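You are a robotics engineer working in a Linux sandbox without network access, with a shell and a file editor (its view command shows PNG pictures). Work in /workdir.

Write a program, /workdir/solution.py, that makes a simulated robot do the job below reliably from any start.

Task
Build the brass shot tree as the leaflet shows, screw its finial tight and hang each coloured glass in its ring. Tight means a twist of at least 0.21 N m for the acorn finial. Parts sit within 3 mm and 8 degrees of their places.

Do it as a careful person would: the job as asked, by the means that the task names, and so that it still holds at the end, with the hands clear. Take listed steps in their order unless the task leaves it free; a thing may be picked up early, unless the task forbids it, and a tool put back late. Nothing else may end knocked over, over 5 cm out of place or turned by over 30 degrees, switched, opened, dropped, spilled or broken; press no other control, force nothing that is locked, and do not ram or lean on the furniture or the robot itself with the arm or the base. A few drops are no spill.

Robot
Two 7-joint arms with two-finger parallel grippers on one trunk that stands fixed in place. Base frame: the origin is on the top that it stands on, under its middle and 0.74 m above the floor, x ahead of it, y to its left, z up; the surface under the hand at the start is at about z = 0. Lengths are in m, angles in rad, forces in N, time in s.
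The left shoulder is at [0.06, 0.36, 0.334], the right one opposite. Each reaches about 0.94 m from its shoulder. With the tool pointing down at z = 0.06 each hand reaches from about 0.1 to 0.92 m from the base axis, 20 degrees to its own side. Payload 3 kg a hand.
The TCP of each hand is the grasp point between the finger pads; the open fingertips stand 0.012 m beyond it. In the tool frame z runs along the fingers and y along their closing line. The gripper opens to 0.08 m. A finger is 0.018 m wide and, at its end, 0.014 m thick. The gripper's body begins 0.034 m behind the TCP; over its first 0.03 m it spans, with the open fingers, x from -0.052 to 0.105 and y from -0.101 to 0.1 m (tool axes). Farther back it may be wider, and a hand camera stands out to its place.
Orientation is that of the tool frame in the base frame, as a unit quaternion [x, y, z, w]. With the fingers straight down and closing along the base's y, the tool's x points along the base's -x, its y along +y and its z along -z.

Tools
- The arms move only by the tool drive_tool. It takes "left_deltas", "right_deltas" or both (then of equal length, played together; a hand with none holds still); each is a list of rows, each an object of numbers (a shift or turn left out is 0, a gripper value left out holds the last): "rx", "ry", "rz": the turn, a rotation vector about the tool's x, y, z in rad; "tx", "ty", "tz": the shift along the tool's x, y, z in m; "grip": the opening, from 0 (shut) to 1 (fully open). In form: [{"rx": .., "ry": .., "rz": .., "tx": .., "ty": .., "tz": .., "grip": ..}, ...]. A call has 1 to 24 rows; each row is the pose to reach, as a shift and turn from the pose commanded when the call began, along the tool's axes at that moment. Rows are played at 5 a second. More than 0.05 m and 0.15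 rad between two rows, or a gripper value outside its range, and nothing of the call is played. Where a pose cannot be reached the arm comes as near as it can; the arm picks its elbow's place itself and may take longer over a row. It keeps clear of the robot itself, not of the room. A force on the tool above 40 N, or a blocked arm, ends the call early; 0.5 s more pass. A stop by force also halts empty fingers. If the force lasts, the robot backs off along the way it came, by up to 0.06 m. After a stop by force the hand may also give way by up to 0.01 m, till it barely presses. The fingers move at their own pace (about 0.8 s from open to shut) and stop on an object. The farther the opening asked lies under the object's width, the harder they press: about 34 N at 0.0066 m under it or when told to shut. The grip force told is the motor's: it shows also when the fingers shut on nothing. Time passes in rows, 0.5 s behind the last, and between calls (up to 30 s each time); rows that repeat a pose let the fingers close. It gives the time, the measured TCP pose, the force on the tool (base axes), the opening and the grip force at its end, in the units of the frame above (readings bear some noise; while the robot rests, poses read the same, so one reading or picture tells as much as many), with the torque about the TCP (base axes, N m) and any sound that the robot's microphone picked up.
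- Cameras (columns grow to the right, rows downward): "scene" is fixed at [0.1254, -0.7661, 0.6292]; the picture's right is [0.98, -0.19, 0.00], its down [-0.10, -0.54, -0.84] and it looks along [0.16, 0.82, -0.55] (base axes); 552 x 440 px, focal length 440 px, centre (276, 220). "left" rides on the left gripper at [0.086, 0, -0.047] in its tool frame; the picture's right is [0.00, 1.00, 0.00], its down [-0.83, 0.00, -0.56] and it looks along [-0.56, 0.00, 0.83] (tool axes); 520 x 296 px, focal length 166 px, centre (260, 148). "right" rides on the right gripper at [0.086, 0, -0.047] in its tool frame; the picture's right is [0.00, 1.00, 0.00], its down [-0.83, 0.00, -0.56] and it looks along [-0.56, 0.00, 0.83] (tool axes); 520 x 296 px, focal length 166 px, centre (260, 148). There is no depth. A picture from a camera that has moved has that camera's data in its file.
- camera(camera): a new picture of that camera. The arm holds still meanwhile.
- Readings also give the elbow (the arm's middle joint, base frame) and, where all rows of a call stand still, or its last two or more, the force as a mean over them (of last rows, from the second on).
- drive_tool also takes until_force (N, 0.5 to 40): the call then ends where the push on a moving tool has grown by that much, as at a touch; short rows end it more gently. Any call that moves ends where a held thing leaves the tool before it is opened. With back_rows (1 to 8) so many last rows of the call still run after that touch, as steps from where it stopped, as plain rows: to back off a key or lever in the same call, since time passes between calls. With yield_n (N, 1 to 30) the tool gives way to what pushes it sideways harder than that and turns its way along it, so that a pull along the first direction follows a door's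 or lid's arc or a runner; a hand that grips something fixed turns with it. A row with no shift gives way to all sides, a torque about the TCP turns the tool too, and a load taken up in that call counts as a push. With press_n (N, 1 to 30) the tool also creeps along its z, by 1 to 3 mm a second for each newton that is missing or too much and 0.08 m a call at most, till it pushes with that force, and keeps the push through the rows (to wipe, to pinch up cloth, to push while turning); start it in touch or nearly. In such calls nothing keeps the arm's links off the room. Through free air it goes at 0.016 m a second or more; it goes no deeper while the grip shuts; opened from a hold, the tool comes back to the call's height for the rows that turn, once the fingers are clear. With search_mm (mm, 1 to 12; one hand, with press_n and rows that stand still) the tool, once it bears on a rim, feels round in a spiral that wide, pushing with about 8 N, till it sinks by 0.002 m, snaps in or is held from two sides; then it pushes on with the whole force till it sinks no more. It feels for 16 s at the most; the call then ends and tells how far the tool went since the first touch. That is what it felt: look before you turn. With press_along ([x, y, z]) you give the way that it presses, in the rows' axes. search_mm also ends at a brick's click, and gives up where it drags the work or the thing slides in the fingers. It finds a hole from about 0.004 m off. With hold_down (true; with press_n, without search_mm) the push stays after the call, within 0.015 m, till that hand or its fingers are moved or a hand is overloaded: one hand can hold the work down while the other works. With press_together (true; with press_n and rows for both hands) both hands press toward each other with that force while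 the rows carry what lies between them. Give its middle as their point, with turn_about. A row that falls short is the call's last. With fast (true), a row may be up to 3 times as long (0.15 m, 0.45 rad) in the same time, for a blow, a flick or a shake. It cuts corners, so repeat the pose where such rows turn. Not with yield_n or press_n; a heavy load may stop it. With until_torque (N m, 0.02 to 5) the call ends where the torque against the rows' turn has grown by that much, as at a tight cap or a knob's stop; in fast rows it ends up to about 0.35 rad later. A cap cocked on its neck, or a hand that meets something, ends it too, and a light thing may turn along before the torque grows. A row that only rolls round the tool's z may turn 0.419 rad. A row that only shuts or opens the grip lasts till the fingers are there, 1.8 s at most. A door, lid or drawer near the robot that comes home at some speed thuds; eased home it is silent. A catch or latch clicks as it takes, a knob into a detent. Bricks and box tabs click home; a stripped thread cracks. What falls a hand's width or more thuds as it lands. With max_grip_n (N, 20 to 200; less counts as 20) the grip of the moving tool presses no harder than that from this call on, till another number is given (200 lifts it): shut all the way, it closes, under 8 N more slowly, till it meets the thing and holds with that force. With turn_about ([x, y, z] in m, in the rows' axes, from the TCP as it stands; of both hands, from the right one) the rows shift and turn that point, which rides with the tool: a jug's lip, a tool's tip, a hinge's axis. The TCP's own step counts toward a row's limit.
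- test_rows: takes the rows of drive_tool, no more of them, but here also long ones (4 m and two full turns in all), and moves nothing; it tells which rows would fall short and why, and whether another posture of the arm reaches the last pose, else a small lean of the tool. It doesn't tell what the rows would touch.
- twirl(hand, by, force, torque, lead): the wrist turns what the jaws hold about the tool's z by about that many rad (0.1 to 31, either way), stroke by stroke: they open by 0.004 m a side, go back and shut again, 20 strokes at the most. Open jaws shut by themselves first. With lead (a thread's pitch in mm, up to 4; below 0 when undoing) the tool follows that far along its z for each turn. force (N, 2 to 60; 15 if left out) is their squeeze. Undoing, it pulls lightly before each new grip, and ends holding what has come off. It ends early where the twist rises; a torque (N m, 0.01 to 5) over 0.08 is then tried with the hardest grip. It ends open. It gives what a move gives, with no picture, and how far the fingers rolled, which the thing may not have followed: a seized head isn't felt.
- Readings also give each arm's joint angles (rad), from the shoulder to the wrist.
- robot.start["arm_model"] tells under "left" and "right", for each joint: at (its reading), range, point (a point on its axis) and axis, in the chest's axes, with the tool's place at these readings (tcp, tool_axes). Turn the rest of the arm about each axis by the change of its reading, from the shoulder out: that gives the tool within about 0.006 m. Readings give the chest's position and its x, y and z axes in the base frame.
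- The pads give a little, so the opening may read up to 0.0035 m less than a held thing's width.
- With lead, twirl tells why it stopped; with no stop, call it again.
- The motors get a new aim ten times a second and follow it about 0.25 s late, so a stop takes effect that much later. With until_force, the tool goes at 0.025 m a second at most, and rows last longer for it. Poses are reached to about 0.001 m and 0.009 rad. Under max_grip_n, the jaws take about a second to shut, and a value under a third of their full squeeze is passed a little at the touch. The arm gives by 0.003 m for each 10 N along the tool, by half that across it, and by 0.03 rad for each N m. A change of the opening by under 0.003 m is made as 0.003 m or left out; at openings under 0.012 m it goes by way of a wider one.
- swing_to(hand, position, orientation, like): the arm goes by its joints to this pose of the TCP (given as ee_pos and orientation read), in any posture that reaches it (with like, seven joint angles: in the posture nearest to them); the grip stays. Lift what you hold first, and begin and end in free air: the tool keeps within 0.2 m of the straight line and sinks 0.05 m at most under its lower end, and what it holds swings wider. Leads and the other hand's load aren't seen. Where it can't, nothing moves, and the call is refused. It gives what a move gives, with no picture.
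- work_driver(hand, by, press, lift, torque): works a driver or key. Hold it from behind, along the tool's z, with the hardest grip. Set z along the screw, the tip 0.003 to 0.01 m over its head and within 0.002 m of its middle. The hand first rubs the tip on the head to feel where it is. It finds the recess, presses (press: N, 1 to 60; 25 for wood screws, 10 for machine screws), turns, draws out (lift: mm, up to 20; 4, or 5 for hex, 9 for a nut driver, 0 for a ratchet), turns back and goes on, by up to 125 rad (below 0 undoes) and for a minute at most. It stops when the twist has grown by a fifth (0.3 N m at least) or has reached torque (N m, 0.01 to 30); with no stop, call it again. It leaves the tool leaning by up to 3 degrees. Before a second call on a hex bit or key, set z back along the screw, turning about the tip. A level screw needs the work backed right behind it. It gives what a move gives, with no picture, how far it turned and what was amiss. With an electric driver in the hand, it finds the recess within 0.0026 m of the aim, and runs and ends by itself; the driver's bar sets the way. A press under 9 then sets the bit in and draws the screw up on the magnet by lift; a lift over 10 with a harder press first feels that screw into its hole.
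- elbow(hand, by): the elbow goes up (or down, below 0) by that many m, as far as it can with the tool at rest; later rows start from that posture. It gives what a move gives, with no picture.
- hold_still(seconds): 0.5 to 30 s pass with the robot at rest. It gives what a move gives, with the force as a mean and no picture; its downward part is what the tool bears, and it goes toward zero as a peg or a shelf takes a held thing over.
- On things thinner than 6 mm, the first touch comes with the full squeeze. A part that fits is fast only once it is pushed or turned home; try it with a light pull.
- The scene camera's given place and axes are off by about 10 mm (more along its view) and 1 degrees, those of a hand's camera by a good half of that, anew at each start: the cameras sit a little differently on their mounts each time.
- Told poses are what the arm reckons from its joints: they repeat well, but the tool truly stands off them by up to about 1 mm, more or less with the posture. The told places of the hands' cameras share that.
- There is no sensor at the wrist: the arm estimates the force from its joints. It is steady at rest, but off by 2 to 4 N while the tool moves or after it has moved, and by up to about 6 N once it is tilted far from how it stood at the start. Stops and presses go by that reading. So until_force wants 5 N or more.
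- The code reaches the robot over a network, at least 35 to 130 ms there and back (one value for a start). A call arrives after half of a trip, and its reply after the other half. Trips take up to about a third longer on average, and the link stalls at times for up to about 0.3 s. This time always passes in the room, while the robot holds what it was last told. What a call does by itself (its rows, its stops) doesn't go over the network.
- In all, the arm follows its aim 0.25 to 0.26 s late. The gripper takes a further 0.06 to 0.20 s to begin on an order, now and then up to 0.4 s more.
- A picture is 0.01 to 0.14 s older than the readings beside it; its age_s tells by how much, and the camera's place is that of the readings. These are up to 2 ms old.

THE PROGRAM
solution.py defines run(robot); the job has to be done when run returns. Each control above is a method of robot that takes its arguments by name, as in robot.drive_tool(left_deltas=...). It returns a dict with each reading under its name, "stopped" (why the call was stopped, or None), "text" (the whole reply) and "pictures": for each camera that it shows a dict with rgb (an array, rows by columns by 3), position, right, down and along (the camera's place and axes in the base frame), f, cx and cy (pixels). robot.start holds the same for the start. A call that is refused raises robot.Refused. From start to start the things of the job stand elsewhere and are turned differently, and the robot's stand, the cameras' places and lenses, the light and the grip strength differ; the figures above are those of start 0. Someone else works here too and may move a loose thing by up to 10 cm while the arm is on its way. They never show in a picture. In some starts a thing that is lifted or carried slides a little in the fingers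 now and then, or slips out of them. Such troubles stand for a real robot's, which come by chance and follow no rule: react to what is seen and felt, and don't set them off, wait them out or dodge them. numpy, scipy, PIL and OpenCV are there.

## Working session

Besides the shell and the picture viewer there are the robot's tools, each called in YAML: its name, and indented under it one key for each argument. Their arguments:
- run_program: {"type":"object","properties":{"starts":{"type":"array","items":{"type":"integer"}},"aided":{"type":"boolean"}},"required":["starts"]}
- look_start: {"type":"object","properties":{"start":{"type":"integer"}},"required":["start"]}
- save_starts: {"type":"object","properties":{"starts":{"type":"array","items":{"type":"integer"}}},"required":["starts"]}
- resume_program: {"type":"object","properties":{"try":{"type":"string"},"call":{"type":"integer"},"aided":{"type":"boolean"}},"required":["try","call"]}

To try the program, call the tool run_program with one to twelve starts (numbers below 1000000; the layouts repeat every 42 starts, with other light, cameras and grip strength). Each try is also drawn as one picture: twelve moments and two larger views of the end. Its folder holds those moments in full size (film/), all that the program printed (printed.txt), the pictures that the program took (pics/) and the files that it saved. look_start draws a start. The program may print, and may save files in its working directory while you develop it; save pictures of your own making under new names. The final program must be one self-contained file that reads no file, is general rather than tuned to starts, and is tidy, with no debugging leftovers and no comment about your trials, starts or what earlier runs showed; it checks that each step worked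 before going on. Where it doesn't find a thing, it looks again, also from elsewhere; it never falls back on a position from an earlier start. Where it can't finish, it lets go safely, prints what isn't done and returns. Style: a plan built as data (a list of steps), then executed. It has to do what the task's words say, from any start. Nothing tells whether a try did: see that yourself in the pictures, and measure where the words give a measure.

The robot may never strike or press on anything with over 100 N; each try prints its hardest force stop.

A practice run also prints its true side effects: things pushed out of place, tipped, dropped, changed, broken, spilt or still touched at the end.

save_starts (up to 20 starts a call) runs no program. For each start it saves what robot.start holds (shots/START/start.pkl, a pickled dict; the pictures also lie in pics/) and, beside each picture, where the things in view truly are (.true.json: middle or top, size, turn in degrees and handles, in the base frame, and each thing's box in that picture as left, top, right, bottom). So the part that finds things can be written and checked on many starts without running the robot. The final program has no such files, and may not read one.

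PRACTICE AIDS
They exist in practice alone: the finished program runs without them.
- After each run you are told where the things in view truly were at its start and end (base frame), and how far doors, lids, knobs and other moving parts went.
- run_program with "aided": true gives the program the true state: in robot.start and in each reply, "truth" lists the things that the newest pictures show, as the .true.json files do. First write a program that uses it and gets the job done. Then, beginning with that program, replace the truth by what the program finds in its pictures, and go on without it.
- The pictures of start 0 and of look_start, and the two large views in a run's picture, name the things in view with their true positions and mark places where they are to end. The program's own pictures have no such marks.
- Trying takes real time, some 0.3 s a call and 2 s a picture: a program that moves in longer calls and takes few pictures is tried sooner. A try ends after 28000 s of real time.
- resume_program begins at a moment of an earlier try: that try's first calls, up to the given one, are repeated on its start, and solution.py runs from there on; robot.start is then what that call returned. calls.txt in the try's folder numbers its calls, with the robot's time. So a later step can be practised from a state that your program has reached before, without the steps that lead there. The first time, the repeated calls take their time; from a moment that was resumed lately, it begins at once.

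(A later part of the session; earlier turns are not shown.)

```bash
cd /workdir/dev; cat src/i_eyes.py; cat dbg.py; ls /workdir /workdir/runs | tail -30
```

```text
# ------------------------------------------------------------------- the eyes

OUTLOOKS = {  # x, y, and the hand's yaw and tilt in degrees
    'right': [(0.42, -0.44, 0, -25), (0.52, -0.17, 30, -34), (0.38, 0.08, 70, -20), (0.22, -0.1, 130, -15)],
    'left': [(0.42, 0.46, 0, -25), (0.52, 0.2, -30, -34), (0.33, -0.2, -70, -20), (0.22, 0.14, -130, -15)]}
PARTS = (*COLOURS, *COLOURS, 'sleeve', 'sleeve', *REACH, 'finial')
LENS = np.array([0.086, 0., -0.047])
IN_HAND = np.array([0.001, 0.0002, 0.001, 0.005, 0.02, 0.025])
ON_TREE = np.array([0.0015, 0.0015, 0.0015, 0.012, 0.012, 0.05])
LEANING = np.array([0.005, 0.005, 0.005, 0.05, 0.1, 0.1])
AT_STUD = np.array([0.003, 0.003, 0.0007, 0.002, 0.002, 0.])


class Eyes:
    """Keeps what the bench knows in step with what the hands' cameras show."""

    def __init__(self, bench):
        self.bench = bench
        self.dice = np.random.default_rng(0)

    def look(self, hand):
        bench, picture = self.bench, hand.call('camera', camera=hand.name)['pictures'][hand.name]
        return View(hand, picture, np.concatenate([bench.trunk, bench.leaflets, bench.other(hand).balls()]))

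    def look_from(self, ways, hands):
        """A picture from the best of some outlooks, in a list that is empty if none can be reached."""
        bench = self.bench
        way = bench.enter(lambda: bench.best(ways, bench.besides(), [hand for hand in hands if not hand.thing]))
        if not way:
            return []
        if way.hand.gap < 0.07:
            way.hand.jaws(0.08)
        if way.goal.p[2] < SAFE_Z - 0.02:
            way.hand.move(way.goal)
        return [self.look(way.hand)]

    def tour(self, stray=0.):
        """Pictures of the whole table; with stray, from somewhere else than usual."""
        views = []
        for hand in self.bench.hands[::-1]:
            for x, y, yaw, tilt in OUTLOOKS[hand.name]:
                dx, dy, spin = stray * self.dice.uniform(-1, 1, 3) * [0.05, 0.1, 30]
                pose = Pose(np.array([min(x + dx, 0.52), y + dy, SAFE_Z - 0.01]), tool_axes(rad(yaw + spin), rad(tilt)))
                views += self.look_from([Way(pose)], [hand])
        return views

    def look_round(self, point, count=3):
        """Pictures down onto a point from several sides."""
        views, first = [], self.dice.uniform(0, 2 * np.pi)
        for side in first + np.arange(count) * 2 * np.pi / count:
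            ways = [Way(Pose(at_height(point + off * heading(side) - R @ LENS, SAFE_Z - 0.01), R), 100 * (0.13 - off))
                    for R in (tool_axes(yaw, rad(-20)) for yaw in YAWS[::2]) for off in (0.13, 0.06)]
            views += self.look_from(ways, [view.hand for view in views[-1:]]) or self.look_from(ways, self.bench.hands)
        return views

    def look_at_post(self):
        """Close pictures of the post's top: from straight above, for its hexagon, and as a held part meets it."""
        views, foot = [], self.bench.stand.pose.p
        for hand, side in product(self.bench.hands, (-80, 0, 80)):
            ways = []
            for stray in range(-40, 41, 20):
                R = tool_axes(bearing(foot - hand.chain.shoulder) + rad(side + stray), rad(-8 if side else 0))
                p = at_height(foot, 0.283) - R @ LENS if side else at_height(foot, 0.245)
                ways.append(Way(Pose(p, R), abs(stray) / 20))
            views += self.look_from(ways, [hand])
        return views

    def survey(self, stray):
        """Finds the stand, sets the cameras right on it, and finds the parts and what stands about."""
        bench = self.bench
        bench.things = []
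        views = self.tour(stray)
        for hand in bench.hands:
            hand.table_colour = table_colour([view for view in views if view.hand is hand])
        stand = bench.stand = next(iter(find_stands(views)), None)
        if not stand:
            raise Trouble('the stand was not seen')
        calibrate(stand, views, (10, 8, 6, 3, 2), below=0.02)
        calibrate(stand, views, (4, 3, 2, 1.5))
        stand.placed, bench.things, bench.leaflets = True, [stand], find_leaflets(views)
        if len(bench.leaflets):
            bench.wall = np.median(bench.leaflets[bench.leaflets[:, 2] < 0, 0]) + 0.19
        for view in views:
            view.bodies = np.concatenate([view.bodies, bench.leaflets])
        close = self.look_at_post()
        views += close
        calibrate(stand, views, (6, 4, 3, 2), below=0.06)
        stand.pose = standing(stand.pose.p, hexagon_yaw(stand, close))
        calibrate(stand, views, (5, 4, 3, 2, 2, 1.5, 1.5))
        if support(stand, close, [])[0] < 0.55:
            raise Trouble('the stand was not seen clearly')
        for kind in dict.fromkeys(PARTS):
            found = candidates(kind, views, bench.besides(), FIELD, REST_TILTS['finial'][1] * (kind == 'finial'))
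            found = [thing for score, thing in found if score > 0.45]
            for _ in range(PARTS.count(kind)):
                found = [thing for thing in found if not any(map(thing.overlaps, bench.besides()))]
                bench.things.append(found[0] if found else Thing(kind, standing(stand.pose.p), lost=True))
        for thing in bench.things:
            if thing.lost and not self.pick_out(thing, views, FIELD, 0.5):
                self.search(thing)
        bench.clutter, bench.spots = find_clutter(views, bench.things, np.concatenate([bench.trunk, bench.leaflets]))

    def fit_on_tree(self, arm, views):
        """An arm where the pictures show it; it may have turned on the post, or be seen from very near."""
        others = self.bench.besides(arm)
        fits = [fit(best_of(arm, views, rad(np.arange(-12, 12.1, 0.5)), 0., 1.), views, others, ON_TREE),
                fit(arm, views, others, ON_TREE, reaches=(16, 12, 10, 7, 5, 3, 2, 1.5))]
        return max(fits, key=lambda guess: support(guess, views, others)[0])

    def confirm(self, thing, views, spread=ON_TABLE, least=0.4):
        """Whether a thing is about where it is thought to be; if so, its pose is set right."""
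        others, threaded = self.bench.besides(thing), thing.placed and thing.kind in REACH
        if threaded:
            guess = self.fit_on_tree(thing, views)
        else:
            guess = fit(thing, views, others, spread, reaches=(5, 3, 2, 1.5, 1.5))
        if (likeness(guess, views, others) or 0.) < least:
            return False
        thing.pose, thing.lost = standing(guess.pose.p, guess.yaw, thing.pose.p[2]) if threaded else guess.pose, False
        return True

    def check_neighbours(self, view, point):
        """Marks as lost the loose things near a point whose places show no trace of them."""
        for thing in self.bench.besides(view.hand.thing):
            if thing.loose and 0.01 < apart(thing.middle, point) < 0.2:
                others = self.bench.besides(thing)
                if in_sight(thing, view, others) > 0.8:
                    thing.lost = (likeness(fit(thing, [view], others), [view], others) or 1.) < 0.2

    def pick_out(self, thing, views, corners, least):
        """Looks for a lost thing, standing or fallen, in a stretch of table."""
        corners = np.clip(corners, *FIELD)
        others = self.bench.besides(thing)
        found = [entry for tilt in REST_TILTS[thing.shape]
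                 for entry in candidates(thing.kind, views, others, corners, tilt)[:3]]
        if thing.kind in REACH:    # one of its rings may lie on something
            leaning = [fit(guess, views, others, LEANING, reaches=(8, 6, 4, 3, 2, 1.5, 1.5)) for _, guess in found]
            found += [((likeness(guess, views, others) or 0.) - 0.08, guess) for guess in leaning]
        clutter = self.bench.clutter
        found = [(score - 0.15 * (apart(clutter, guess.middle) < 0.008).any(), guess) for score, guess in found]
        score, best = max(found, key=lambda entry: entry[0], default=(0., None))
        if score > least:
            thing.pose, thing.lost = best.pose, False
        return not thing.lost

    def search(self, thing):
        """Looks for a lost thing round where it was, then all over the table."""
        stand = self.bench.stand
        if thing is stand:
            return self.find_tree()
        views = self.look_round(thing.middle)
        if thing.placed and support(stand, views, self.bench.besides(stand))[0] < 0.25:
            self.find_tree()
            views = self.look_round(thing.middle)
        if thing.placed and self.confirm(thing, views, ON_TREE):
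            return
        thing.placed = False
        if self.pick_out(thing, views, [thing.middle[:2] - 0.2, thing.middle[:2] + 0.2], 0.55):
            return
        for least in (0.52, 0.46):
            views += self.tour(1.)
            if self.pick_out(thing, views, FIELD, least):
                return
        raise Trouble(f'the {thing.kind} was not found')

    def find_tree(self):
        """Finds the stand anew, with all that is on it."""
        bench, stand = self.bench, self.bench.stand
        parts = [thing for thing in bench.things if thing.placed and thing is not stand]
        views = self.look_round(stand.pose.p, 4)
        guesses = [stand] + find_stands(views, [stand.pose.p[:2] - 0.2, stand.pose.p[:2] + 0.2])
        guesses = [fit(guess, views, [], reaches=(6, 4, 3, 2, 1.5)) for guess in guesses]
        found = max(guesses, key=lambda guess: support(guess, views, [])[0])
        if support(found, views, [])[0] < 0.35:
            raise Trouble('the stand was not found')
        shift = Pose(found.pose.p - stand.pose.p)
        for arm in [thing for thing in parts if thing.kind == 'long arm']:
            guess = best_of(replace(arm, pose=shift @ arm.pose), views, rad(np.arange(-90, 90, 1.)), 0., 1.)
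            shift = guess.pose @ arm.pose.inverse()
        for thing in [stand] + parts:
            thing.pose = shift @ thing.pose
        for arm in [thing for thing in parts if thing.kind in REACH]:
            arm.pose = standing(found.pose.p, arm.yaw, arm.pose.p[2])
            self.confirm(arm, views)
        stand.lost = False
        if not parts:
            corner = hexagon_yaw(stand, self.look_at_post())
            stand.pose = standing(stand.pose.p, stand.yaw + wrap(corner - stand.yaw, rad(60)))

    def check_grip(self, view):
        """Measures how the held thing sits in the fingers; tells whether the picture showed that."""
        hand, thing, tool = view.hand, view.hand.thing, view.tool
        others = self.bench.besides(thing)
        starts = [replace(thing, pose=tool @ hand.first_grip)]
        starts += [best_slide(thing, view, rad(np.arange(-most, most + 1, step))) for most, step in ((8, 4), (90, 6))]
        fits = [fit(start, [view], others, IN_HAND, tool, (4, 3, 2, 1.5, 1.5), 0.0005) for start in starts]
        scores = [support(guess, [view], others)[0] - doubt for guess, doubt in zip(fits, (0., 0.07, 0.15))]
        best = np.argmax(scores)
        if scores[best] < 0.3:
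            return False
        thing.pose = fits[best].pose
        if best and thing.kind not in REACH:      # one picture tells little of how far off a small thing is
            ray = unit(tool.p - view.camera.p)
            thing.pose = thing.pose.shifted(0.6 * ray * (ray @ (tool.p - (thing.pose @ hand.first_grip.inverse()).p)))
        hand.grip = tool.inverse() @ thing.pose
        return True

    def sight(self, step, view):
        """A step's place as one picture shows it, so that the errors of arm and camera drop out."""
        bench = self.bench
        base = next(thing for thing in bench.things if thing.kind == step.on)
        others = bench.besides(base)
        if support(base, [view], others)[1] < 25:
            return step.place([base])
        if base is bench.stand:
            guess = fit(base, [view], others, AT_STUD, Pose(at_height(base.pose.p, STUD_TOP)), (4, 3, 2, 1.5, 1.5))
        else:
            guess = self.fit_on_tree(base, [view])
        if support(guess, [view], others)[0] < 0.35:
            bench.stand.lost = True
            raise Trouble(f'the {base.kind} is not where it was')
        if base is bench.stand:
            return standing(guess.pose.carry(HEX_TOP * UP), base.yaw + rad(step.degrees), step.z)
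        if in_sight(guess, view, others) > 0.5:
            base.pose = standing(guess.pose.p, guess.yaw, base.pose.p[2])
        return step.place([guess])


# ---- development logging
import pickle, time, traceback, copy
NAMES={'tree stand':'stand','long tree arm':'long arm','medium tree arm':'medium arm','short tree arm':'short arm','spacer sleeve':'sleeve','acorn finial':'finial',
 'green shooter glass':'green glass','orange shooter glass':'orange glass','blue shooter glass':'blue glass'}
LOG=[]; TXT=[]; G={}
def note(*a): TXT.append(' '.join(map(str,a)))
_print=print
def print(*a): _print(f'[{G["spy"].n}]',*a); note('!!',*a)
def mm(v): return '('+' '.join('%.1f'%(x*1e3) for x in v)+')'
class Spy:
    def __init__(s,robot): s.r=robot; s.Refused=robot.Refused; s.start=robot.start; s.n=0; s.truth=None
    def __getattr__(s,name):
        def f(**k):
            s.n+=1
            try: rep=getattr(s.r,name)(**k)
            except s.Refused as e: note(f'    [{s.n}] {name} REFUSED',str(e)[:300]); raise
            if name=='camera': s.truth=rep.get('truth'); s.pic=rep['pictures'][k['camera']]; return rep
            if name=='test_rows':
                if 'short' in rep['text']: note(f'    [{s.n}] test_rows',rep['text'][:300])
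                return rep
            h=k.get('hand') or ('left' if 'left_deltas' in k else 'right')
            ex=[l for l in rep['text'].split('\n') if not l.startswith(('left_','right_','chest','clock','left joints','right joints','stops so far'))]
            note(f'    [{s.n}] {name[:5]} {h[0]} {rep[h+"_ee_pos"]} F{rep[h+"_contact_force"]} g{rep[h+"_finger_gap"]} t{rep["clock"]}',k.get('until_force',''),*[e[:330] for e in ex])
            if name=='twirl': note('        T',rep[h+'_torque'],rep[h+'_finger_force'])
            return rep
        return f
def true_err(thing):
    T=[t for t in G['spy'].truth or [] if NAMES.get(t['name'])==thing.kind]
    if not T: return ''
    mid=thing.middle if thing.kind!='stand' else thing.pose.p
    t=min(T,key=lambda t:np.linalg.norm(mid-t['centre'])); e=mid-t['centre']
    if thing.kind=='stand': e[2]=0
    y=' yaw %.1f'%wrap(np.degrees(thing.yaw)-t['yaw'],60 if thing.kind=='stand' else 180) if thing.kind in REACH or thing.kind=='stand' else ''
    return f'ERR {mm(e)}{y} tilt {np.degrees(np.arccos(thing.pose.R[2,2].clip(-1,1))):.0f}/{t["tilt"]}'
def hook(cls,name):
    def deco(f):
        old=getattr(cls,name); setattr(cls,name,lambda s,*a,**k:f(old,s,*a,**k))
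    return deco
@hook(Eyes,'look')
def _(old,s,hand):
    v=old(s,hand); b=s.bench; p=dict(G['spy'].pic); p['rgb']=cv2.imencode('.png',np.asarray(p['rgb']))[1]
    fl=lambda P:P and (P.p.copy(),P.R.copy())
    LOG.append(dict(call=G['spy'].n,hand=hand.name,step=G.get('step'),pic=p,truth=G['spy'].truth,readings={k:x for k,x in hand.readings.items() if k not in('pictures','text','truth')},
        mount=fl(hand.mount),colour=hand.table_colour,things=[(t.kind,fl(t.pose),t.placed,t.lost) for t in b.things],held=b.things.index(hand.thing) if hand.thing else None,grip=fl(hand.grip),bodies=v.bodies.astype(np.float32),uses=[]))
    v.index=len(LOG)-1; note(f'    [{G["spy"].n}] pic {v.index} {hand.name}'); return v
def use(views,what,thing):
    if len(views)==1: LOG[views[0].index]['uses'].append((what,G['job'].bench.things.index(thing)))
@hook(Eyes,'confirm')
def _(old,s,thing,views,*a,**k):
    p=thing.middle; r=old(s,thing,views,*a,**k); use(views,'confirm',thing)
    note('  confirm',thing.kind,r,'like %.2f'%(likeness(thing,views,s.bench.besides(thing)) or -1),'shift',mm(thing.middle-p),true_err(thing)); return r
@hook(Eyes,'check_grip')
def _(old,s,view):
    h=view.hand; g=h.grip; r=old(s,view); use([view],'grip',h.thing); d=h.grip@g.inverse()
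    note('  grip',h.thing.kind,r,'sup %.2f/%d'%support(h.thing,[view],s.bench.besides(h.thing)),'slide',mm(d.p),np.degrees(rotvec(d.R)).round(1),true_err(h.thing)); return r
@hook(Eyes,'sight')
def _(old,s,step,view):
    b=s.bench; p=step.place(b.things).p; base=next(t for t in b.things if t.kind==step.on); use([view],'sight',base); r=old(s,step,view)
    note('  sight',step.on,'sup %.2f/%d'%support(base,[view],b.besides(base)),'shift',mm(r.p-p),true_err(base)); return r
@hook(Eyes,'check_neighbours')
def _(old,s,view,point):
    b=s.bench; old(s,view,point); out=[]
    for t in b.things:
        if not t.placed and t is not view.hand.thing and 0.01<apart(t.middle,point)<0.2:
            o=b.besides(t); out.append('%s %.2f:%.2f%s'%(t.kind[:3],in_sight(t,view,o),likeness(fit(t,[view],o),[view],o) or -1,' LOST'*int(t.lost)))
    note('  neighbours',*out)
@hook(Eyes,'pick_out')
def _(old,s,thing,views,corners,least):
    p=thing.middle; r=old(s,thing,views,corners,least); print('pick_out',thing.kind,r,'like %.2f'%(likeness(thing,views,s.bench.besides(thing)) or -1),'from',mm(p),'to',mm(thing.middle),'tilt %.0f'%np.degrees(np.arccos(thing.pose.R[2,2].clip(-1,1))),true_err(thing)); return r
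@hook(Eyes,'survey')
def _(old,s,stray):
    old(s,stray); b=s.bench; G['world']=(b.leaflets,b.clutter,b.spots,b.wall)
    G['spy'].truth=list({(t['name'],tuple(t['centre'])):t for l in LOG for t in l['truth'] or []}.values())
    for t in b.things: note('  found',t.kind,mm(t.middle),true_err(t))
    note('  wall',b.wall,'clutter',len(b.clutter),'spots',len(b.spots),*[mm(h.mount.p) for h in b.hands])
@hook(Job,'grasp')
def _(old,s,thing,w):
    R=w.goal.R; note('  GRASP',thing.kind,w.hand.name,mm(w.goal.p),'yaw %.0f tilt %.0f cost %.1f out %d'%(np.degrees(bearing(R[:,1]))-90,np.degrees(np.arctan2(-R[2,0],-R[2,2])),w.cost,len(w.out))); return old(s,thing,w)
@hook(Job,'set_aside')
def _(old,s,thing,*a): print('aside',thing.kind); return old(s,thing,*a)
@hook(Job,'carry_out')
def _(old,s,step):
    G['job']=s; G['step']=str(step); note('STEP',step,'call',G['spy'].n,'cpu %.0f'%time.process_time()); return old(s,step)
_run=run
def run(robot):
    G['spy']=Spy(robot)
    try: _run(G['spy'])
    except Exception: _print(traceback.format_exc())
    finally:
        pickle.dump(dict(log=LOG,world=G.get('world')),open('log.pkl','wb')); open('log.txt','w').write('\n'.join(TXT)+'\n')
041_start38
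041_start6
042_start0
043_start13
044_start38
044_start39
044_start7
045_start38
046_start39
047_start39
048_start39
049_start16
049_start23
049_start29
050_start44
050_start46
050_start50
050_start51
050_start53
050_start54
051_start56
051_start57
051_start59
051_start60
051_start61
051_start63
051_start66
051_start67
051_start68
051_start69
```

```bash
cd /workdir/dev; cat vt.py; echo ------; cat /tmp/r1.py; echo ------; cat /tmp/r4.py; echo ------; cat /tmp/d2.py; echo -----; cat /tmp/d4.py; echo ----; cat mock.py
```

```text
# offline vision test bed for log.pkl of dbg.py
import pickle,glob,time,sys,copy
exec(''.join(open(f).read() for f in sorted(glob.glob('/workdir/dev/src/*.py'))))
_d=open('/workdir/dev/dbg.py').read(); exec(_d[_d.index('NAMES='):_d.index('def note')]); exec(_d[_d.index('def mm'):_d.index('class Spy')]); exec(_d[_d.index('def true_err'):_d.index('def hook')])
sys.path.insert(0,"/workdir/dev"); from util import save,grid
np.set_printoptions(precision=3,suppress=True,linewidth=170)
class O: pass
G['spy']=O()
def load(run): return pickle.load(open(sorted(glob.glob(f'/workdir/runs/{run.rstrip("/")}'+('' if run.endswith('/') or __import__('os').path.isdir('/workdir/runs/'+run) else '*')))[0]+'/log.pkl','rb'))
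def view_of(l,hands=None):
    """the view with the things as they were thought to be"""
    h=hands[l['hand']] if hands else Hand(None,l['hand'],dict(l['readings'])); h.readings=l['readings']
    if not hands: h.mount=Pose(*l['mount']); h.table_colour=l['colour']
    v=View(h,dict(l['pic'],rgb=cv2.imdecode(l['pic']['rgb'],1)),l['bodies']); v.things=[Thing(k,Pose(*p),a,b) for k,p,a,b in l['things']]; v.truth=l['truth']; v.l=l
    h.thing=None if l['held'] is None else v.things[l['held']]; h.grip=l['grip'] and Pose(*l['grip']); G['spy'].truth=l['truth']
    return v
def bench_of(v):
    b=Bench.__new__(Bench); b.things=v.things; b.stand=v.things[0]; return b
def survey_views(L,n=14):
    hands={h:Hand(None,h,dict(L[0]['readings'])) for h in HANDS}; V=[view_of(l,hands) for l in L[:n]]
    for h in hands.values(): h.table_colour=table_colour([v for v in V[:8] if v.hand is h])
    return V
def overlay(v,things,scale=3,box=None,reach=2,all_things=None):
    im=cv2.resize(v.rgb.astype(np.uint8),None,fx=scale,fy=scale,interpolation=cv2.INTER_CUBIC)
    for t in things:
        pts,px,n=v.edges(t,[o for o in (all_things or things) if o is not t and not (o.kind==t.kind and np.linalg.norm(o.middle-t.middle)<0.015)]); d,c=v.nearest_edges(px,n,reach)
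        for q,cc in zip(px,c): cv2.circle(im,tuple(np.rint((q+0.5)*scale-0.5).astype(int)),max(1,scale//5),(0,255,255) if cc>0.4 else (255,0,0),-1 if scale>3 else 0)
    if box is not None:
        u,w=np.rint(v.project(np.array(box[0]))).clip(-100,600).astype(int); r=box[1]
        im=np.pad(im,((400*scale,)*2,(400*scale,)*2,(0,0)))[(400+w-r)*scale:(400+w+r)*scale,(400+u-r)*scale:(400+u+r)*scale]
    return np.ascontiguousarray(im[::-1,::-1])
def dims(pairs,reach=1.5):
    """pairs: (view, thing, others) -> radial/axial residual per edge group, mm"""
    G={}
    for v,t,o in pairs:
        P,g,d,w=evidence(v,t,o,reach); L=t.pose.local(P); g=g@t.pose.R
        c=np.zeros_like(L)
        if t.kind in REACH:
            R_=REACH[t.kind]; ring=np.abs(L[:,0])>R_-RING_OUT-0.001; c[ring,0]=np.sign(L[ring,0])*R_; bar=~ring&(np.abs(L[:,0])>0.0155); c[bar,0]=L[bar,0]
        r=(L-c)*[1,1,0]; n=np.linalg.norm(r,axis=1)
        for k in range(len(L)):
            key=(round(float(n[k])*1e3,1),round(float(L[k,2])*1e3,1))
            if t.kind=='stand' and 5.4<key[0]<6.4: key=(6.0,198.0 if key[1]>197.9 else 130.)
            G.setdefault(key,[]).append((g[k]@r[k]/n[k]*1e-3,g[k,2]*1e-3,d[k],w[k]))
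    for key in sorted(G,key=lambda k:k[::-1]):
        a=np.array(G[key]); x=best_step(a[:,:2]*0.7,a[:,2],a[:,3],np.zeros(2),reach)*0.7
        if len(a)>7: print(key,len(a),"h%.1f"%(a[:,3]>0).mean(),"%.2f %.2f"%tuple(x),end=" | ")
def full_bench(D,i):
    """Job with the bench as it was at picture i"""
    l=D['log'][i]; r=O(); r.start=dict(l['readings']); r.Refused=KeyError; job=Job(r); b=job.bench
    b.things=[Thing(k,Pose(*p),a,c) for k,p,a,c in l['things']]; b.stand=b.things[0]; b.leaflets,b.clutter,b.spots,b.wall=D['world']
    h=b.hands[HANDS.index(l['hand'])]
    if l['held'] is not None: h.thing=b.things[l['held']]; h.grip=h.first_grip=Pose(*l['grip'])
    return job,b,h
------
# where do rolled things end, and can they be taken?  usage: r1.py part-of-2 n
exec(open('/workdir/dev/vt.py').read())
def worlds(runs):
    for run in runs:
        D=load(run); L=D['log']; n=sum('find' in (l.get('step') or '') for l in L)
        mounts={h:next((l['mount'] for l in L[n:] if l['hand']==h),None) for h in HANDS}
        job,b,h=full_bench(D,n); V=survey_views(L[n-14:],14)
        for v in V: v.hand.mount=Pose(*mounts[v.hand.name])
        for v in V: v.settle(np.zeros(6)); v.bodies=np.concatenate([v.bodies,b.leaflets])
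        T=[t for t in {t['name']+str(np.round(t['centre'],2)):t for l in L for t in l['truth'] or []}.values() if t['name'] not in NAMES and 'leaflet' not in t['name']]
        yield run,job,b,V,T
def real_room(b,T,P):
    d=[]
    for t in T:
        q=(P-at_height(t['centre'],0))@turn(UP*rad(t['yaw'])); h=np.array(t['size'][:2])/2
        d.append(np.linalg.norm((abs(q[:,:2])-h).clip(0),axis=1).min() if h[0]!=h[1] or 'holder' in t['name'] else apart(q,UP).min()-h[0])
    d+=[apart(P,h.chain.shoulder).min()-0.08 for h in b.hands]+[apart(P,UP).min()-0.054]
    lf=b.leaflets[b.leaflets[:,2]<0]; d.append(cKDTree(lf[:,:2]).query(P[:,:2])[0].min()-0.017)
    d.append(apart(P,b.stand.pose.p).min()-DISC_RADIUS)
    return min(d)
def roll(b,T,kind,rng):
    th=next(t for t in b.things if t.kind==kind); src=rng.choice([t for t in b.things if t.shape==th.shape]).middle
    a=rng.uniform(0,6.283); dist=rng.exponential({'sleeve':0.13,'glass':0.09,'finial':0.06}[th.shape]); yaw=a+np.pi/2+rng.normal()*0.6+np.pi*rng.integers(2); last=None; hit=False
    for s in np.arange(0,dist+0.002,0.003):
        r=resting(th,UP,REST_TILTS[th.shape][1]); pose=standing(src+s*heading(a),yaw)@r
        if real_room(b,T,pose.carry(th.skin))<0.001 or pose.p[0]<-0.04:
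            hit=True
            if last: break
        else: last=pose
    return th,last,hit
if __name__=='__main__':
  rng=np.random.default_rng(int(sys.argv[1])); cases=[]
  runs=['050_start44','050_start51','050_start53','051_start56','051_start59','051_start61','051_start66','051_start68','051_start69','051_start63'][int(sys.argv[1])::2]
  for run,job,b,V,T in worlds(runs):
    for k in range(int(sys.argv[2])):
        kind=['sleeve','green glass','blue glass','finial','orange glass'][k%5]; th,pose,hit=roll(b,T,kind,rng)
        if not pose: continue
        t=Thing(kind,pose); b.give=GIVE; w=b.best(grasps(t,True),[b.stand])
        cases.append((run,kind,pose.p,pose.R,hit,w and w.cost))
    print(run,sum(c[5] is None for c in cases),len(cases),flush=True)
  pickle.dump(cases,open(f'/tmp/cases{sys.argv[1]}.pkl','wb'))
------
exec(open('/tmp/r1.py').read().split("if __name__")[0])
src=open('/workdir/dev/src/f4_find.py').read(); f=src[src.index('def find_clutter'):src.index('def hexagon_yaw')]
exec(f.replace('def find_clutter','def low_clutter').replace("    solid[..., :7] |= solid[..., 3:4]\n",""))
C=[c for c in pickle.load(open(f'/tmp/cases{sys.argv[1]}.pkl','rb')) if c[5] is None]; out=[]
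if sys.argv[1]=='0':
    C+=[('051_start69','sleeve',*(lambda P:(P.p,P.R))(standing([0.206,-0.3228],rad(-135.6))@resting(Thing('sleeve',None),UP,np.pi/2)))]
else: C+=[('049_start16','green glass',*(lambda P:(P.p,P.R))(standing([0.3507,-0.2885],rad(10.8))@resting(Thing('green glass',None),UP,rad(79))))]
for run,job,b,V,T in worlds(dict.fromkeys(c[0] for c in C)):
    fx=np.concatenate([b.trunk,b.leaflets]); A=find_clutter(V,b.things,fx)[0]; B=low_clutter(V,b.things,fx)[0]; b.give=GIVE
    for c in C:
        if c[0]!=run: continue
        t=Thing(c[1],Pose(c[2],c[3])); res=None; t0=time.time(); W=grasps(t,True)
        for name,cl,par in (('fat',A,0),('pared',A,PARING),('low',B,PARING)):
            b.clutter=cl; b.paring=par; w=b.best(W,[b.stand])
            if w: res=name,round(w.cost); break
        print(run[-2:],c[1][:5],mm(t.middle),res,len(W),'%.0fs'%(time.time()-t0),flush=True)
------
exec(open('/workdir/dev/vt.py').read())
D=load('051_start69'); L=D['log']; i=len(L)-1
job,b,h=full_bench(D,i); th=next(t for t in b.things if t.kind=='sleeve' and not t.placed); th.lost=False
print(mm(th.middle),np.degrees(bearing(th.pose.R[:,2]))); b.give=GIVE
W=grasps(th,True)
for name,things in (('all',b.besides(th)),('tree',b.tree)):
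    sp=b.space(things); C=clear_ways(W,sp); print(name,'clear',len(C),'of',len(W))
    for hand in b.hands:
        R=[w for k in range(0,len(C),48) for w in reachable_ways(C[k:k+48],hand,sp)]; print('  ',hand.name,len(R),sum(load_fits(w,sp) for w in R))
sp=Space(b.trunk-[0,0,0,GIVE],b.wall); C=clear_ways(W,sp); print('trunk only',len(C))
for hand in b.hands:
    R=[w for k in range(0,len(C),48) for w in reachable_ways(C[k:k+48],hand,sp)]; print('  ',hand.name,len(R),[(round(w.cost),np.degrees(w.note).round().tolist(),w.drift,len(w.out)) for w in sorted(R,key=cost_of)[:4]])
ims=[]
for v in [view_of(l) for l in L[-2:]]:
    im=overlay(v,[th],scale=3)[::-1,::-1].copy(); Cl=b.clutter
    for p in v.project(Cl[(Cl[:,2]<0.02)][:,:3]): cv2.circle(im,tuple(np.rint(p*3).astype(int)),2,(255,0,255),-1)
    u,w=np.rint(v.project(th.middle)*3).astype(int); ims.append(np.pad(im,((350,350),(350,350),(0,0)))[w:w+700,u:u+700])
save('a.png',grid(ims,2))
-----
exec(open('/workdir/dev/vt.py').read())
D=load('051_start69'); L=D['log']; i=len(L)-1
job,b,h=full_bench(D,i); th=next(t for t in b.things if t.kind=='sleeve' and not t.placed); th.lost=False
b.give=GIVE; C=b.clutter
for x in np.arange(0.20,0.42,0.01): print('%.2f'%x,' '.join('%2.0f'%(100*max([0,*C[(abs(C[:,0]-x)<0.004)&(abs(C[:,1]-y)<0.004),2]])) for y in np.arange(-0.5,-0.3,0.01)))
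for t in {t['name']:t for l in L for t in l['truth'] or []}.values():
    if t['name'] not in NAMES and apart(t['centre'],th.middle)<0.25: print(t['name'],t['centre'],t['size'],t['foot_top_z'])
sp=b.space(b.besides(th)); ax=bearing(th.pose.R[:,2])
print('room at goal (mm) by yaw (rows) and tilt')
TL=np.arange(-72,49,12); print('    ',TL)
for yaw in np.arange(0,360,15):
    P=[Pose(at_height(th.middle,tip_depth(rad(t))+0.002),tool_axes(ax+rad(yaw),rad(t))) for t in TL]
    print(yaw,np.rint(1e3*sp.hand_room(np.array([p.p for p in P]),np.array([p.R for p in P]),0.05)).astype(int))
----
# kinematic mock of the robot and stub eyes: tests the job layer on all layouts
import sys,time,pickle,glob,json,traceback
exec(''.join(open(f).read() for f in sorted(glob.glob('/workdir/dev/src/*.py')))); exec(open('/workdir/dev/x_truth.py').read())
sys.path.insert(0,'/workdir/dev'); import util
class Mock:
    class Refused(Exception): pass
    def __init__(s,n):
        s.start=util.load(n); s.r={k:v for k,v in s.start.items() if k not in('pictures','truth')}; s.ch={h:Chain(s.start['arm_model'][h],np.array(s.start['chest position'])) for h in HANDS}; s.calls=0; s.pics=0; s.job=None; s.notes=[]
    def pose(s,h): return Pose(np.array(s.r[h+'_ee_pos']),Rotation.from_quat(s.r[h+'_orientation']).as_matrix())
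    def put(s,h,P,q):
        q2,ok=s.ch[h].follow(np.array(q)[None],P.p[None],P.R[None],8)
        if not ok[0]: s.notes.append('unreached'); p,R,_=s.ch[h].forward(q2); P=Pose(p[0],R[0])
        s.r[h+'_ee_pos']=P.p.tolist(); s.r[h+'_orientation']=Rotation.from_matrix(P.R).as_quat().tolist(); s.r[h+'_joint angles']=q2[0].tolist()
    def reply(s,stopped=None): s.calls+=1; return dict(s.r,stopped=stopped,text='')
    def drive_tool(s,**k):
        for h in HANDS:
            P=s.pose(h); last=Pose(np.zeros(3))
            rows=k.get(h+'_deltas',[]); assert len(rows)<=24
            for r in rows:
                d=Pose(np.array([r['tx'],r['ty'],r['tz']]),turn([r['rx'],r['ry'],r['rz']])); assert np.linalg.norm(d.p-last.p)<=0.05; last=d
                s.put(h,P@d,s.r[h+'_joint angles']); H=s.job.bench.hands[HANDS.index(h)]
                if H.thing and H.thing.kind=='finial':
                    f=(P@d@H.grip).p; off=apart(f,s.job.bench.stand.pose.p); floor=STUD_TOP if off>0.003 else 0.2115
                    if off<0.02 and f[2]<floor: s.put(h,(P@d).shifted((floor-f[2])*UP),s.r[h+'_joint angles']); return s.reply('force')
                if 'grip' in r:
                    g=r['grip']*0.08
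                    if g==0:
                        t=min(s.job.bench.things,key=lambda t:np.linalg.norm(t.middle-P.p)); g=np.ptp(span(t,P.inverse()@t.pose)); s.notes.append(h[0].upper()+':'+t.kind.split()[0][:3]+('%+d'%np.degrees(np.arctan2(-P.R[2,0],-P.R[2,2])) if P.R[2,2]>-0.999 else ''))
                    s.r[h+'_finger_gap']=g
        return s.reply()
    def swing_to(s,hand,position,orientation,like): s.put(hand,Pose(np.array(position),Rotation.from_quat(orientation).as_matrix()),like); return s.reply()
    def test_rows(s,**k): return dict(stopped=None,text='every row is in reach')
    def twirl(s,**k): return s.reply('the twist at the wrist rose to the torque asked for')
class V: pass
class StubEyes(Eyes):
    def look(s,hand): v=V(); v.hand=hand; hand.robot.pics+=1; return v
    def survey(s,stray):
        b=s.bench; s.tour(); T=s.T; C=[]; L=[]
        b.things=[from_truth(t,s.dir) for t in T if t['name'] in NAMES]; b.stand=[t for t in b.things if t.kind=='stand'][0]; b.stand.placed=True
        for k in set(PARTS):
            for _ in range(PARTS.count(k)-sum(t.kind==k for t in b.things)): b.hands[0].robot.notes.append('(no '+k+')'); b.things.append(Thing(k,standing(max(raster([[0.2,-0.3],[0.45,0.4]],0.02).reshape(-1,3),key=lambda p:min(apart(t.balls(),p).min() for t in b.things)))))
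        for t in T:
            if 'leaflet' in t['name']: L.append(leaflet_balls(standing([t['centre'][0]-0.0965,t['centre'][1]],wrap(rad(t['yaw']+90),np.pi)))); b.wall=t['centre'][0]+0.11 if 'tree' in t['name'] else b.wall
            elif t['name'] not in NAMES and max(t['size'][:2])<0.1 and t['foot_top_z'][1]>0.035:
                r=max(t['size'][:2])/2+0.008; top=max(0.08,t['foot_top_z'][1]+0.01)
                C+=[padded(circle(rr,z,step=0.012)+at_height(t['centre'],0),0.008) for rr,z in [(r,z) for z in np.arange(top,0,-0.012)]+[(r/2,top)]]
        b.leaflets=np.concatenate(L or [np.zeros((0,4))]); b.clutter=np.concatenate(C) if C else np.zeros((0,4)); s.look_at_post()
        P=np.concatenate([t.balls() for t in b.things]); b.spots=raster([[0.05,P[:,1].min()+0.01],[0.55,P[:,1].max()]],0.02).reshape(-1,3)
    def confirm(s,thing,*a,**k): thing.lost=False; return True
    def check_neighbours(s,*a): pass
    def search(s,thing): thing.lost=False
    def check_grip(s,v): return True
    def sight(s,step,v): return step.place(s.bench.things)
def trial(n,direction=None):
    m=Mock(n); job=m.job=Job(m); e=job.eyes=StubEyes(job.bench); e.T=util.truth(n); e.dir=np.random.default_rng(n+SEED).uniform(0,6.28) if direction is None else direction; t0=time.time(); TT=[]
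    try:
        for step in PLAN: t1=time.time(); job.carry_out(step); TT.append(time.time()-t1)
        job.let_go(); res='ok'
    except Trouble as t: res='FAIL '+str(t)
    print(n,res,'calls',m.calls,'pics',m.pics,'cpu %.0f (lay %.0f)'%(time.time()-t0,TT[1]),*m.notes,flush=True); return job
SEED=int(sys.argv[2]) if len(sys.argv)>2 else 0; TRIES=4
if __name__=='__main__':
    for n in eval(sys.argv[1]): trial(n)
```

```bash
cd /workdir/dev; cat src/f4_find.py; grep -n "^def \|^class \|^[A-Z_, ]* = " src/f1_edges.py src/f2_view.py src/f3_fit.py
```

```text
# -------------------------------------------------------------------- finding

FIELD = np.array([[-0.08, -0.56], [0.66, 0.72]])     # the corners of the stretch of table that is searched
SIGNS = {                                            # by lightness, redness and yellowness against the table
    'stand': lambda light, red, yellow: (light < -0.3) & (yellow < -0.13) & (red > -0.25),
    'brass': lambda light, red, yellow: (yellow > 0.11) & (abs(red) < 0.17),
    'sleeve': lambda light, red, yellow: (light < -0.8) & (abs(red) < 0.16) & (abs(yellow + 0.05) < 0.22),
    'green glass': lambda light, red, yellow: (red < -0.15) & (yellow > 0.06),
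    'orange glass': lambda light, red, yellow: (red > 0.24) & (yellow > 0.12),
    'blue glass': lambda light, red, yellow: (yellow < -0.36) & (red < -0.03),
    'paper': lambda light, red, yellow: (light > -0.5) & (red < -0.04) & (abs(yellow + 0.16) < 0.09)}


def raster(corners, step):
    x, y = (np.arange(low, high, step) for low, high in np.transpose(corners))
    return np.stack(np.meshgrid(x, y, [0.], indexing='ij'), -1)[:, :, 0]


def colour_share(kind, views, points):
    """In what share of the pictures each point has a kind's colour."""
    sign, hits, looks = SIGNS.get(kind, SIGNS['brass']), 0, 0
    for view in views:
        tint, seen = view.lookup(view.tint, view.project(points))
        hits, looks = hits + (seen & sign(*np.moveaxis(tint, -1, 0))), looks + seen
    return hits / np.maximum(looks, min(len(views), 1 + len(views) // 5))


def peaks(image, places, radius, least, most):
    top = (image == ndimage.maximum_filter(image, 2 * radius + 1)) & (image > least)
    return places[top][np.argsort(-image[top])[:most]]


def find_stands(views, corners=FIELD):
    """Roughly, the likeliest first: dark discs with bare table round them, other than the robot's foot."""
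    places = raster(corners, 0.006)
    share = colour_share('stand', views, places + DISC_TOP * UP)
    radius = np.hypot(*np.mgrid[-19:20, -19:20]) * 0.006
    inside, around = radius < 0.07, abs(radius - 0.1) < 0.015
    contrast = ndimage.correlate(share, inside / inside.sum() - around / around.sum()) * (apart(places, UP) > 0.12)
    return [Thing('stand', standing(place)) for place in peaks(contrast, places, 10, 0.25, 3)]


def best_pose(thing, views, p, R):
    """The thing in that one of many poses which agrees best with the pictures."""
    sums, counts = np.sum([view.agreement(thing.kind, p, R) for view in views], 0)
    best = (sums / (counts + 0.3 * counts.max() + 1)).argmax()
    return replace(thing, pose=Pose(p[best], R[best]))


def best_of(thing, views, turns, reach, step):
    """The thing shifted on a raster and turned about the upright to suit the pictures."""
    shifts = raster([[-reach] * 2, [reach + step / 2] * 2], step).reshape(-1, 3)
    spins = turn(np.outer(turns, UP))
    p = (thing.middle + spins @ (thing.pose.p - thing.middle) + shifts[:, None]).reshape(-1, 3)
    return best_pose(thing, views, p, np.tile(spins @ thing.pose.R, (len(shifts), 1, 1)))


def best_slide(thing, view, turns):
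    """The held thing slid between the pads and turned about the closing line to suit a picture."""
    tool = view.tool
    shifts = raster([[-0.006] * 2, [0.007] * 2], 0.0015).reshape(-1, 3) @ tool.R.T[[0, 2, 1]]
    spins = turn(np.outer(turns, tool.R[:, 1]))
    p = (tool.p + spins @ (thing.pose.p - tool.p) + shifts[:, None]).reshape(-1, 3)
    return best_pose(thing, [view], p, np.tile(spins @ thing.pose.R, (len(shifts), 1, 1)))


def clearest_views(views, point, others, most):
    """The pictures that show a point from nearest by, with little in front of it."""
    around = np.concatenate([circle(radius, step=0.005) for radius in (0.007, 0.014, 0.021)]) + point

    def hindrance(view):
        hidden = np.any([hidden_by(other, around, view.camera.p, 0.001) for other in others if other.placed], 0)
        return np.linalg.norm(view.camera.p - point) + hidden.mean()

    return sorted((view for view in views if view.lookup(view.open, view.project(point))[1]), key=hindrance)[:most]


def in_sight(thing, view, others):
    """The share of a thing's edges, of those that face a camera, that nothing hides."""
    facing = outline(thing.kind, thing.pose.local(view.camera.p)[None], 0.003)[2].sum()
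    return len(view.edges(thing, others)[0]) / facing


def likeness(thing, views, others):
    """How well edges and colour speak for a thing being where it is thought; None if it is out of sight."""
    edges, count = support(thing, views, others)
    if count < 15:
        return None
    if thing.kind in REACH:        # it has edges enough, and its flat hub may glare white
        return edges
    levels = np.array([0.25, 0.5, 0.75]) * thing.height
    points = thing.pose.carry(np.concatenate([circle(0.7 * thing.radius_at(z), z) for z in levels]))
    colour = colour_share(thing.kind, views, points).mean()
    return edges * min(1., 0.35 + 1.3 * colour)


def candidates(kind, views, others, corners, tilt):
    """Places in a stretch of table where a kind of thing seems to rest at a tilt, the likeliest first."""
    thing, places, found = Thing(kind, None), raster(corners, 0.003), []
    fallen = np.sin(tilt) > 0.5
    if fallen:
        heights = [thing.profile[:, 0].mean()]
    else:
        heights = np.array([0.15, 0.5, 0.85]) * thing.height
    stand = next((other for other in others if other.kind == 'stand'), None)
    if stand:
        places[..., 2] = DISC_TOP * (apart(places, stand.pose.p) < DISC_RADIUS)
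    share = np.mean([colour_share(kind, views, places + z * UP) for z in heights], 0)
    for other in others:
        if other.pose.p[2] < 0.03:
            share[apart(places, other.middle) < (0.02 if other is stand else other.profile[:, 0].max() + 0.004)] = 0
    size = max(thing.profile[:, 0].max(), 0.42 * thing.height * fallen) / 0.006
    blobs = ndimage.gaussian_filter(share, size) - 0.6 * ndimage.gaussian_filter(share, 4 * size)
    for place in peaks(blobs, places, 4, 0.14, 20 if kind in REACH else 12):
        near = clearest_views(views, place + 0.01 * UP, others, 6)
        if not near:
            continue
        thing.pose = (resting(thing, place, tilt) if tilt else standing(place)).shifted(place[2] * UP)
        if fallen:
            guesses = [best_of(thing, near, turns, 0.012, 0.003) for turns in rad(np.arange(0, 360, 15)).reshape(4, -1)]
        elif kind in REACH:
            hub = best_of(Thing('hub', thing.pose), near, [0.], 0.012, 0.002)
            guesses = [best_of(Thing(kind, hub.pose), near, rad(np.arange(0, 180, 1.5)), 0., 1.)]
        else:
            guesses = [best_of(thing, near, [0.], 0.012, 0.002)]
        for guess in (fit(guess, near, others) for guess in guesses):
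            if not any(map(guess.overlaps, others)):
                shown = min(1., sum(in_sight(guess, view, others) for view in near) / 1.2)
                found.append((shown * (likeness(guess, near, others) or 0.), guess))
    return sorted(found, key=lambda entry: -entry[0])


def find_leaflets(views):
    """Balls over the leaflets, which lean back from a sharp edge of paper on the table."""
    places = raster([[0.36, -1.], [0.78, 1.]], 0.005)
    paper = ndimage.uniform_filter(colour_share('paper', views, places), (3, 11))
    behind = ndimage.uniform_filter1d(paper, 16, 0, origin=-8)
    edge = np.minimum(np.roll(paper, -2, 0) - np.roll(paper, 2, 0), behind + 0.1)[2:-16]
    front, sharp = places[2 + edge.argmax(0), 0, 0], ndimage.binary_opening(edge.max(0) > 0.3, np.ones(8))
    if not sharp.any():
        return np.zeros((0, 4))
    y = places[0, :, 1]
    front = np.interp(y, y[sharp], ndimage.median_filter(front[sharp], 15))
    feet = np.column_stack([front, y, 0 * y])[ndimage.binary_closing(sharp, np.ones(20))][1::5]
    face = feet[:, None] + np.outer(np.linspace(0, 0.29, 12), [0.5, 0., 0.866]) + [0.017, 0., -0.01]
    return padded(face.reshape(-1, 3), 0.023)


def wooden(view):
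    return (np.abs(view.tint) < [0.25, 0.06, 0.08]).all(2)


def bare_pixels(view):
    """Where a picture shows a stretch of bare table, or any wide and even surface."""
    x, y = (cv2.GaussianBlur(slope, (0, 0), 0.8) for slope in view.slopes)
    slope = np.sqrt((x * x + y * y).sum(2))
    even = ndimage.binary_opening(slope < max(0.016, 2.4 * np.percentile(slope, 30)), np.ones((2, 2)))
    labels = ndimage.label(even)[0]
    size = np.bincount(labels.ravel(), 1 + 7 * wooden(view).ravel())
    return ndimage.binary_dilation(even & (size[labels] > 4000))


def find_clutter(views, things, fixed):
    """Balls over what else stands about, as high as the pictures leave it possible; and spots of open table."""
    places = raster(FIELD, 0.01)[:, :, None] + np.outer(np.arange(0.005, 0.16, 0.01), UP)
    foot = places[:, :, 0]
    free, looks = np.zeros((2, *places.shape[:3]))
    table, shown = np.zeros((2, *foot.shape[:2]))
    for view in views:
        pixels = view.project(places)
        bare, seen = view.lookup(bare_pixels(view), pixels)
        free, looks = free + (bare & seen), looks + seen
        table += (bare & seen)[..., 0] & view.lookup(wooden(view), pixels[:, :, 0])[0]
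        shown += seen[..., 0] & ~hidden_by_balls(view.bodies, foot.reshape(-1, 3), view.camera.p).reshape(shown.shape)
    ours = cKDTree(np.concatenate([thing.balls()[:, :2] for thing in things])).query(foot[..., :2])[0] < 0.026
    known = ours | (shown < 2)
    for *centre, radius in fixed[fixed[:, 2] < 0.1]:
        known |= apart(foot, centre) < radius + 0.025
    solid = np.logical_and.accumulate((free <= looks // 8)[..., 1:], 2) & ~known[..., None]
    solid[..., :7] |= solid[..., 3:4]
    solid &= solid[..., 2:3]
    spots = ndimage.binary_erosion(ours | (table >= 2), iterations=4)
    return padded(places[:, :, 1:][solid & ~ndimage.binary_erosion(solid)], 0.018), foot[::2, ::2][spots[::2, ::2]]


def hexagon_yaw(stand, views):
    """The bearing of a corner of the post, from the directions of the edges round its top."""
    patch = raster([[-0.009] * 2, [0.009] * 2], 0.0002)
    inside, total = apart(patch, UP) < 0.0085, 0
    for view in views:
        if apart(view.camera.p, stand.pose.p) < 0.01:
            pixels = view.project(patch + at_height(stand.pose.p, HEX_TOP)).astype(np.float32)
            image = np.log(cv2.remap(view.rgb, pixels, None, cv2.INTER_CUBIC).clip(0) + 10)
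            x, y = np.gradient(cv2.GaussianBlur(image, (0, 0), 1.5) @ np.array([1., 0., -0.5]))
            slope = x + 1j * y
            total += (inside * slope ** 6 / (abs(slope) ** 4 + 1e-12) / (abs(slope) ** 2 + 0.05 ** 2)).sum()
    return np.angle(-total) / 6
src/f1_edges.py:5:BORES = {'hub': 0.0059, 'sleeve': 0.0066}
src/f1_edges.py:8:def cylinder(radius, low, high, bore=0.):
src/f1_edges.py:12:def lathes(kind):
src/f1_edges.py:28:def straight_edges(kind):
src/f1_edges.py:43:def edge_table(kind, step):
src/f1_edges.py:67:def outline(kind, eyes, step):
src/f1_edges.py:85:def hidden_by(thing, points, eye, margin):
src/f1_edges.py:104:def hidden_by_balls(balls, points, eye):
src/f2_view.py:5:FINGER = [[(x, y, z) for x in (-0.009, 0.009) for y, z in section] for section in (
src/f2_view.py:8:BODY = np.array([(0.022, y, z) for y in (-0.104, 0.104) for z in (-0.034, -0.06)])    # its side that the camera faces
src/f2_view.py:11:class View:
src/f3_fit.py:5:ON_TABLE = np.array([0.01, 0.01, 0., 0., 0., 0.15])      # spreads: shifts along three axes, turns about them
src/f3_fit.py:6:MOUNT = np.array([0.005, 0.005, 0.01, 0.012, 0.012, 0.012])
src/f3_fit.py:7:POSTURE = np.array([5e-4, 5e-4, 5e-4, 7e-4, 7e-4, 7e-4])
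src/f3_fit.py:10:def nudge(x):
src/f3_fit.py:14:def evidence(view, thing, others, reach):
src/f3_fit.py:24:def leverage(frame, points, pulls):
src/f3_fit.py:28:def best_step(J, offsets, weights, x, reach):
src/f3_fit.py:37:def fit(thing, views, others, spread=ON_TABLE, frame=None, reaches=(3, 2, 1.5, 1.5), swelling=0.):
src/f3_fit.py:46:        J = np.column_stack([leverage(frame, points, pulls) * spread, outward * swelling])
src/f3_fit.py:52:def support(thing, views, others):
src/f3_fit.py:59:def calibrate(stand, views, reaches, below=np.inf):
src/f3_fit.py:68:            J = np.zeros((len(points), len(x) // 6, 6))
src/f3_fit.py:81:def table_colour(views):
```

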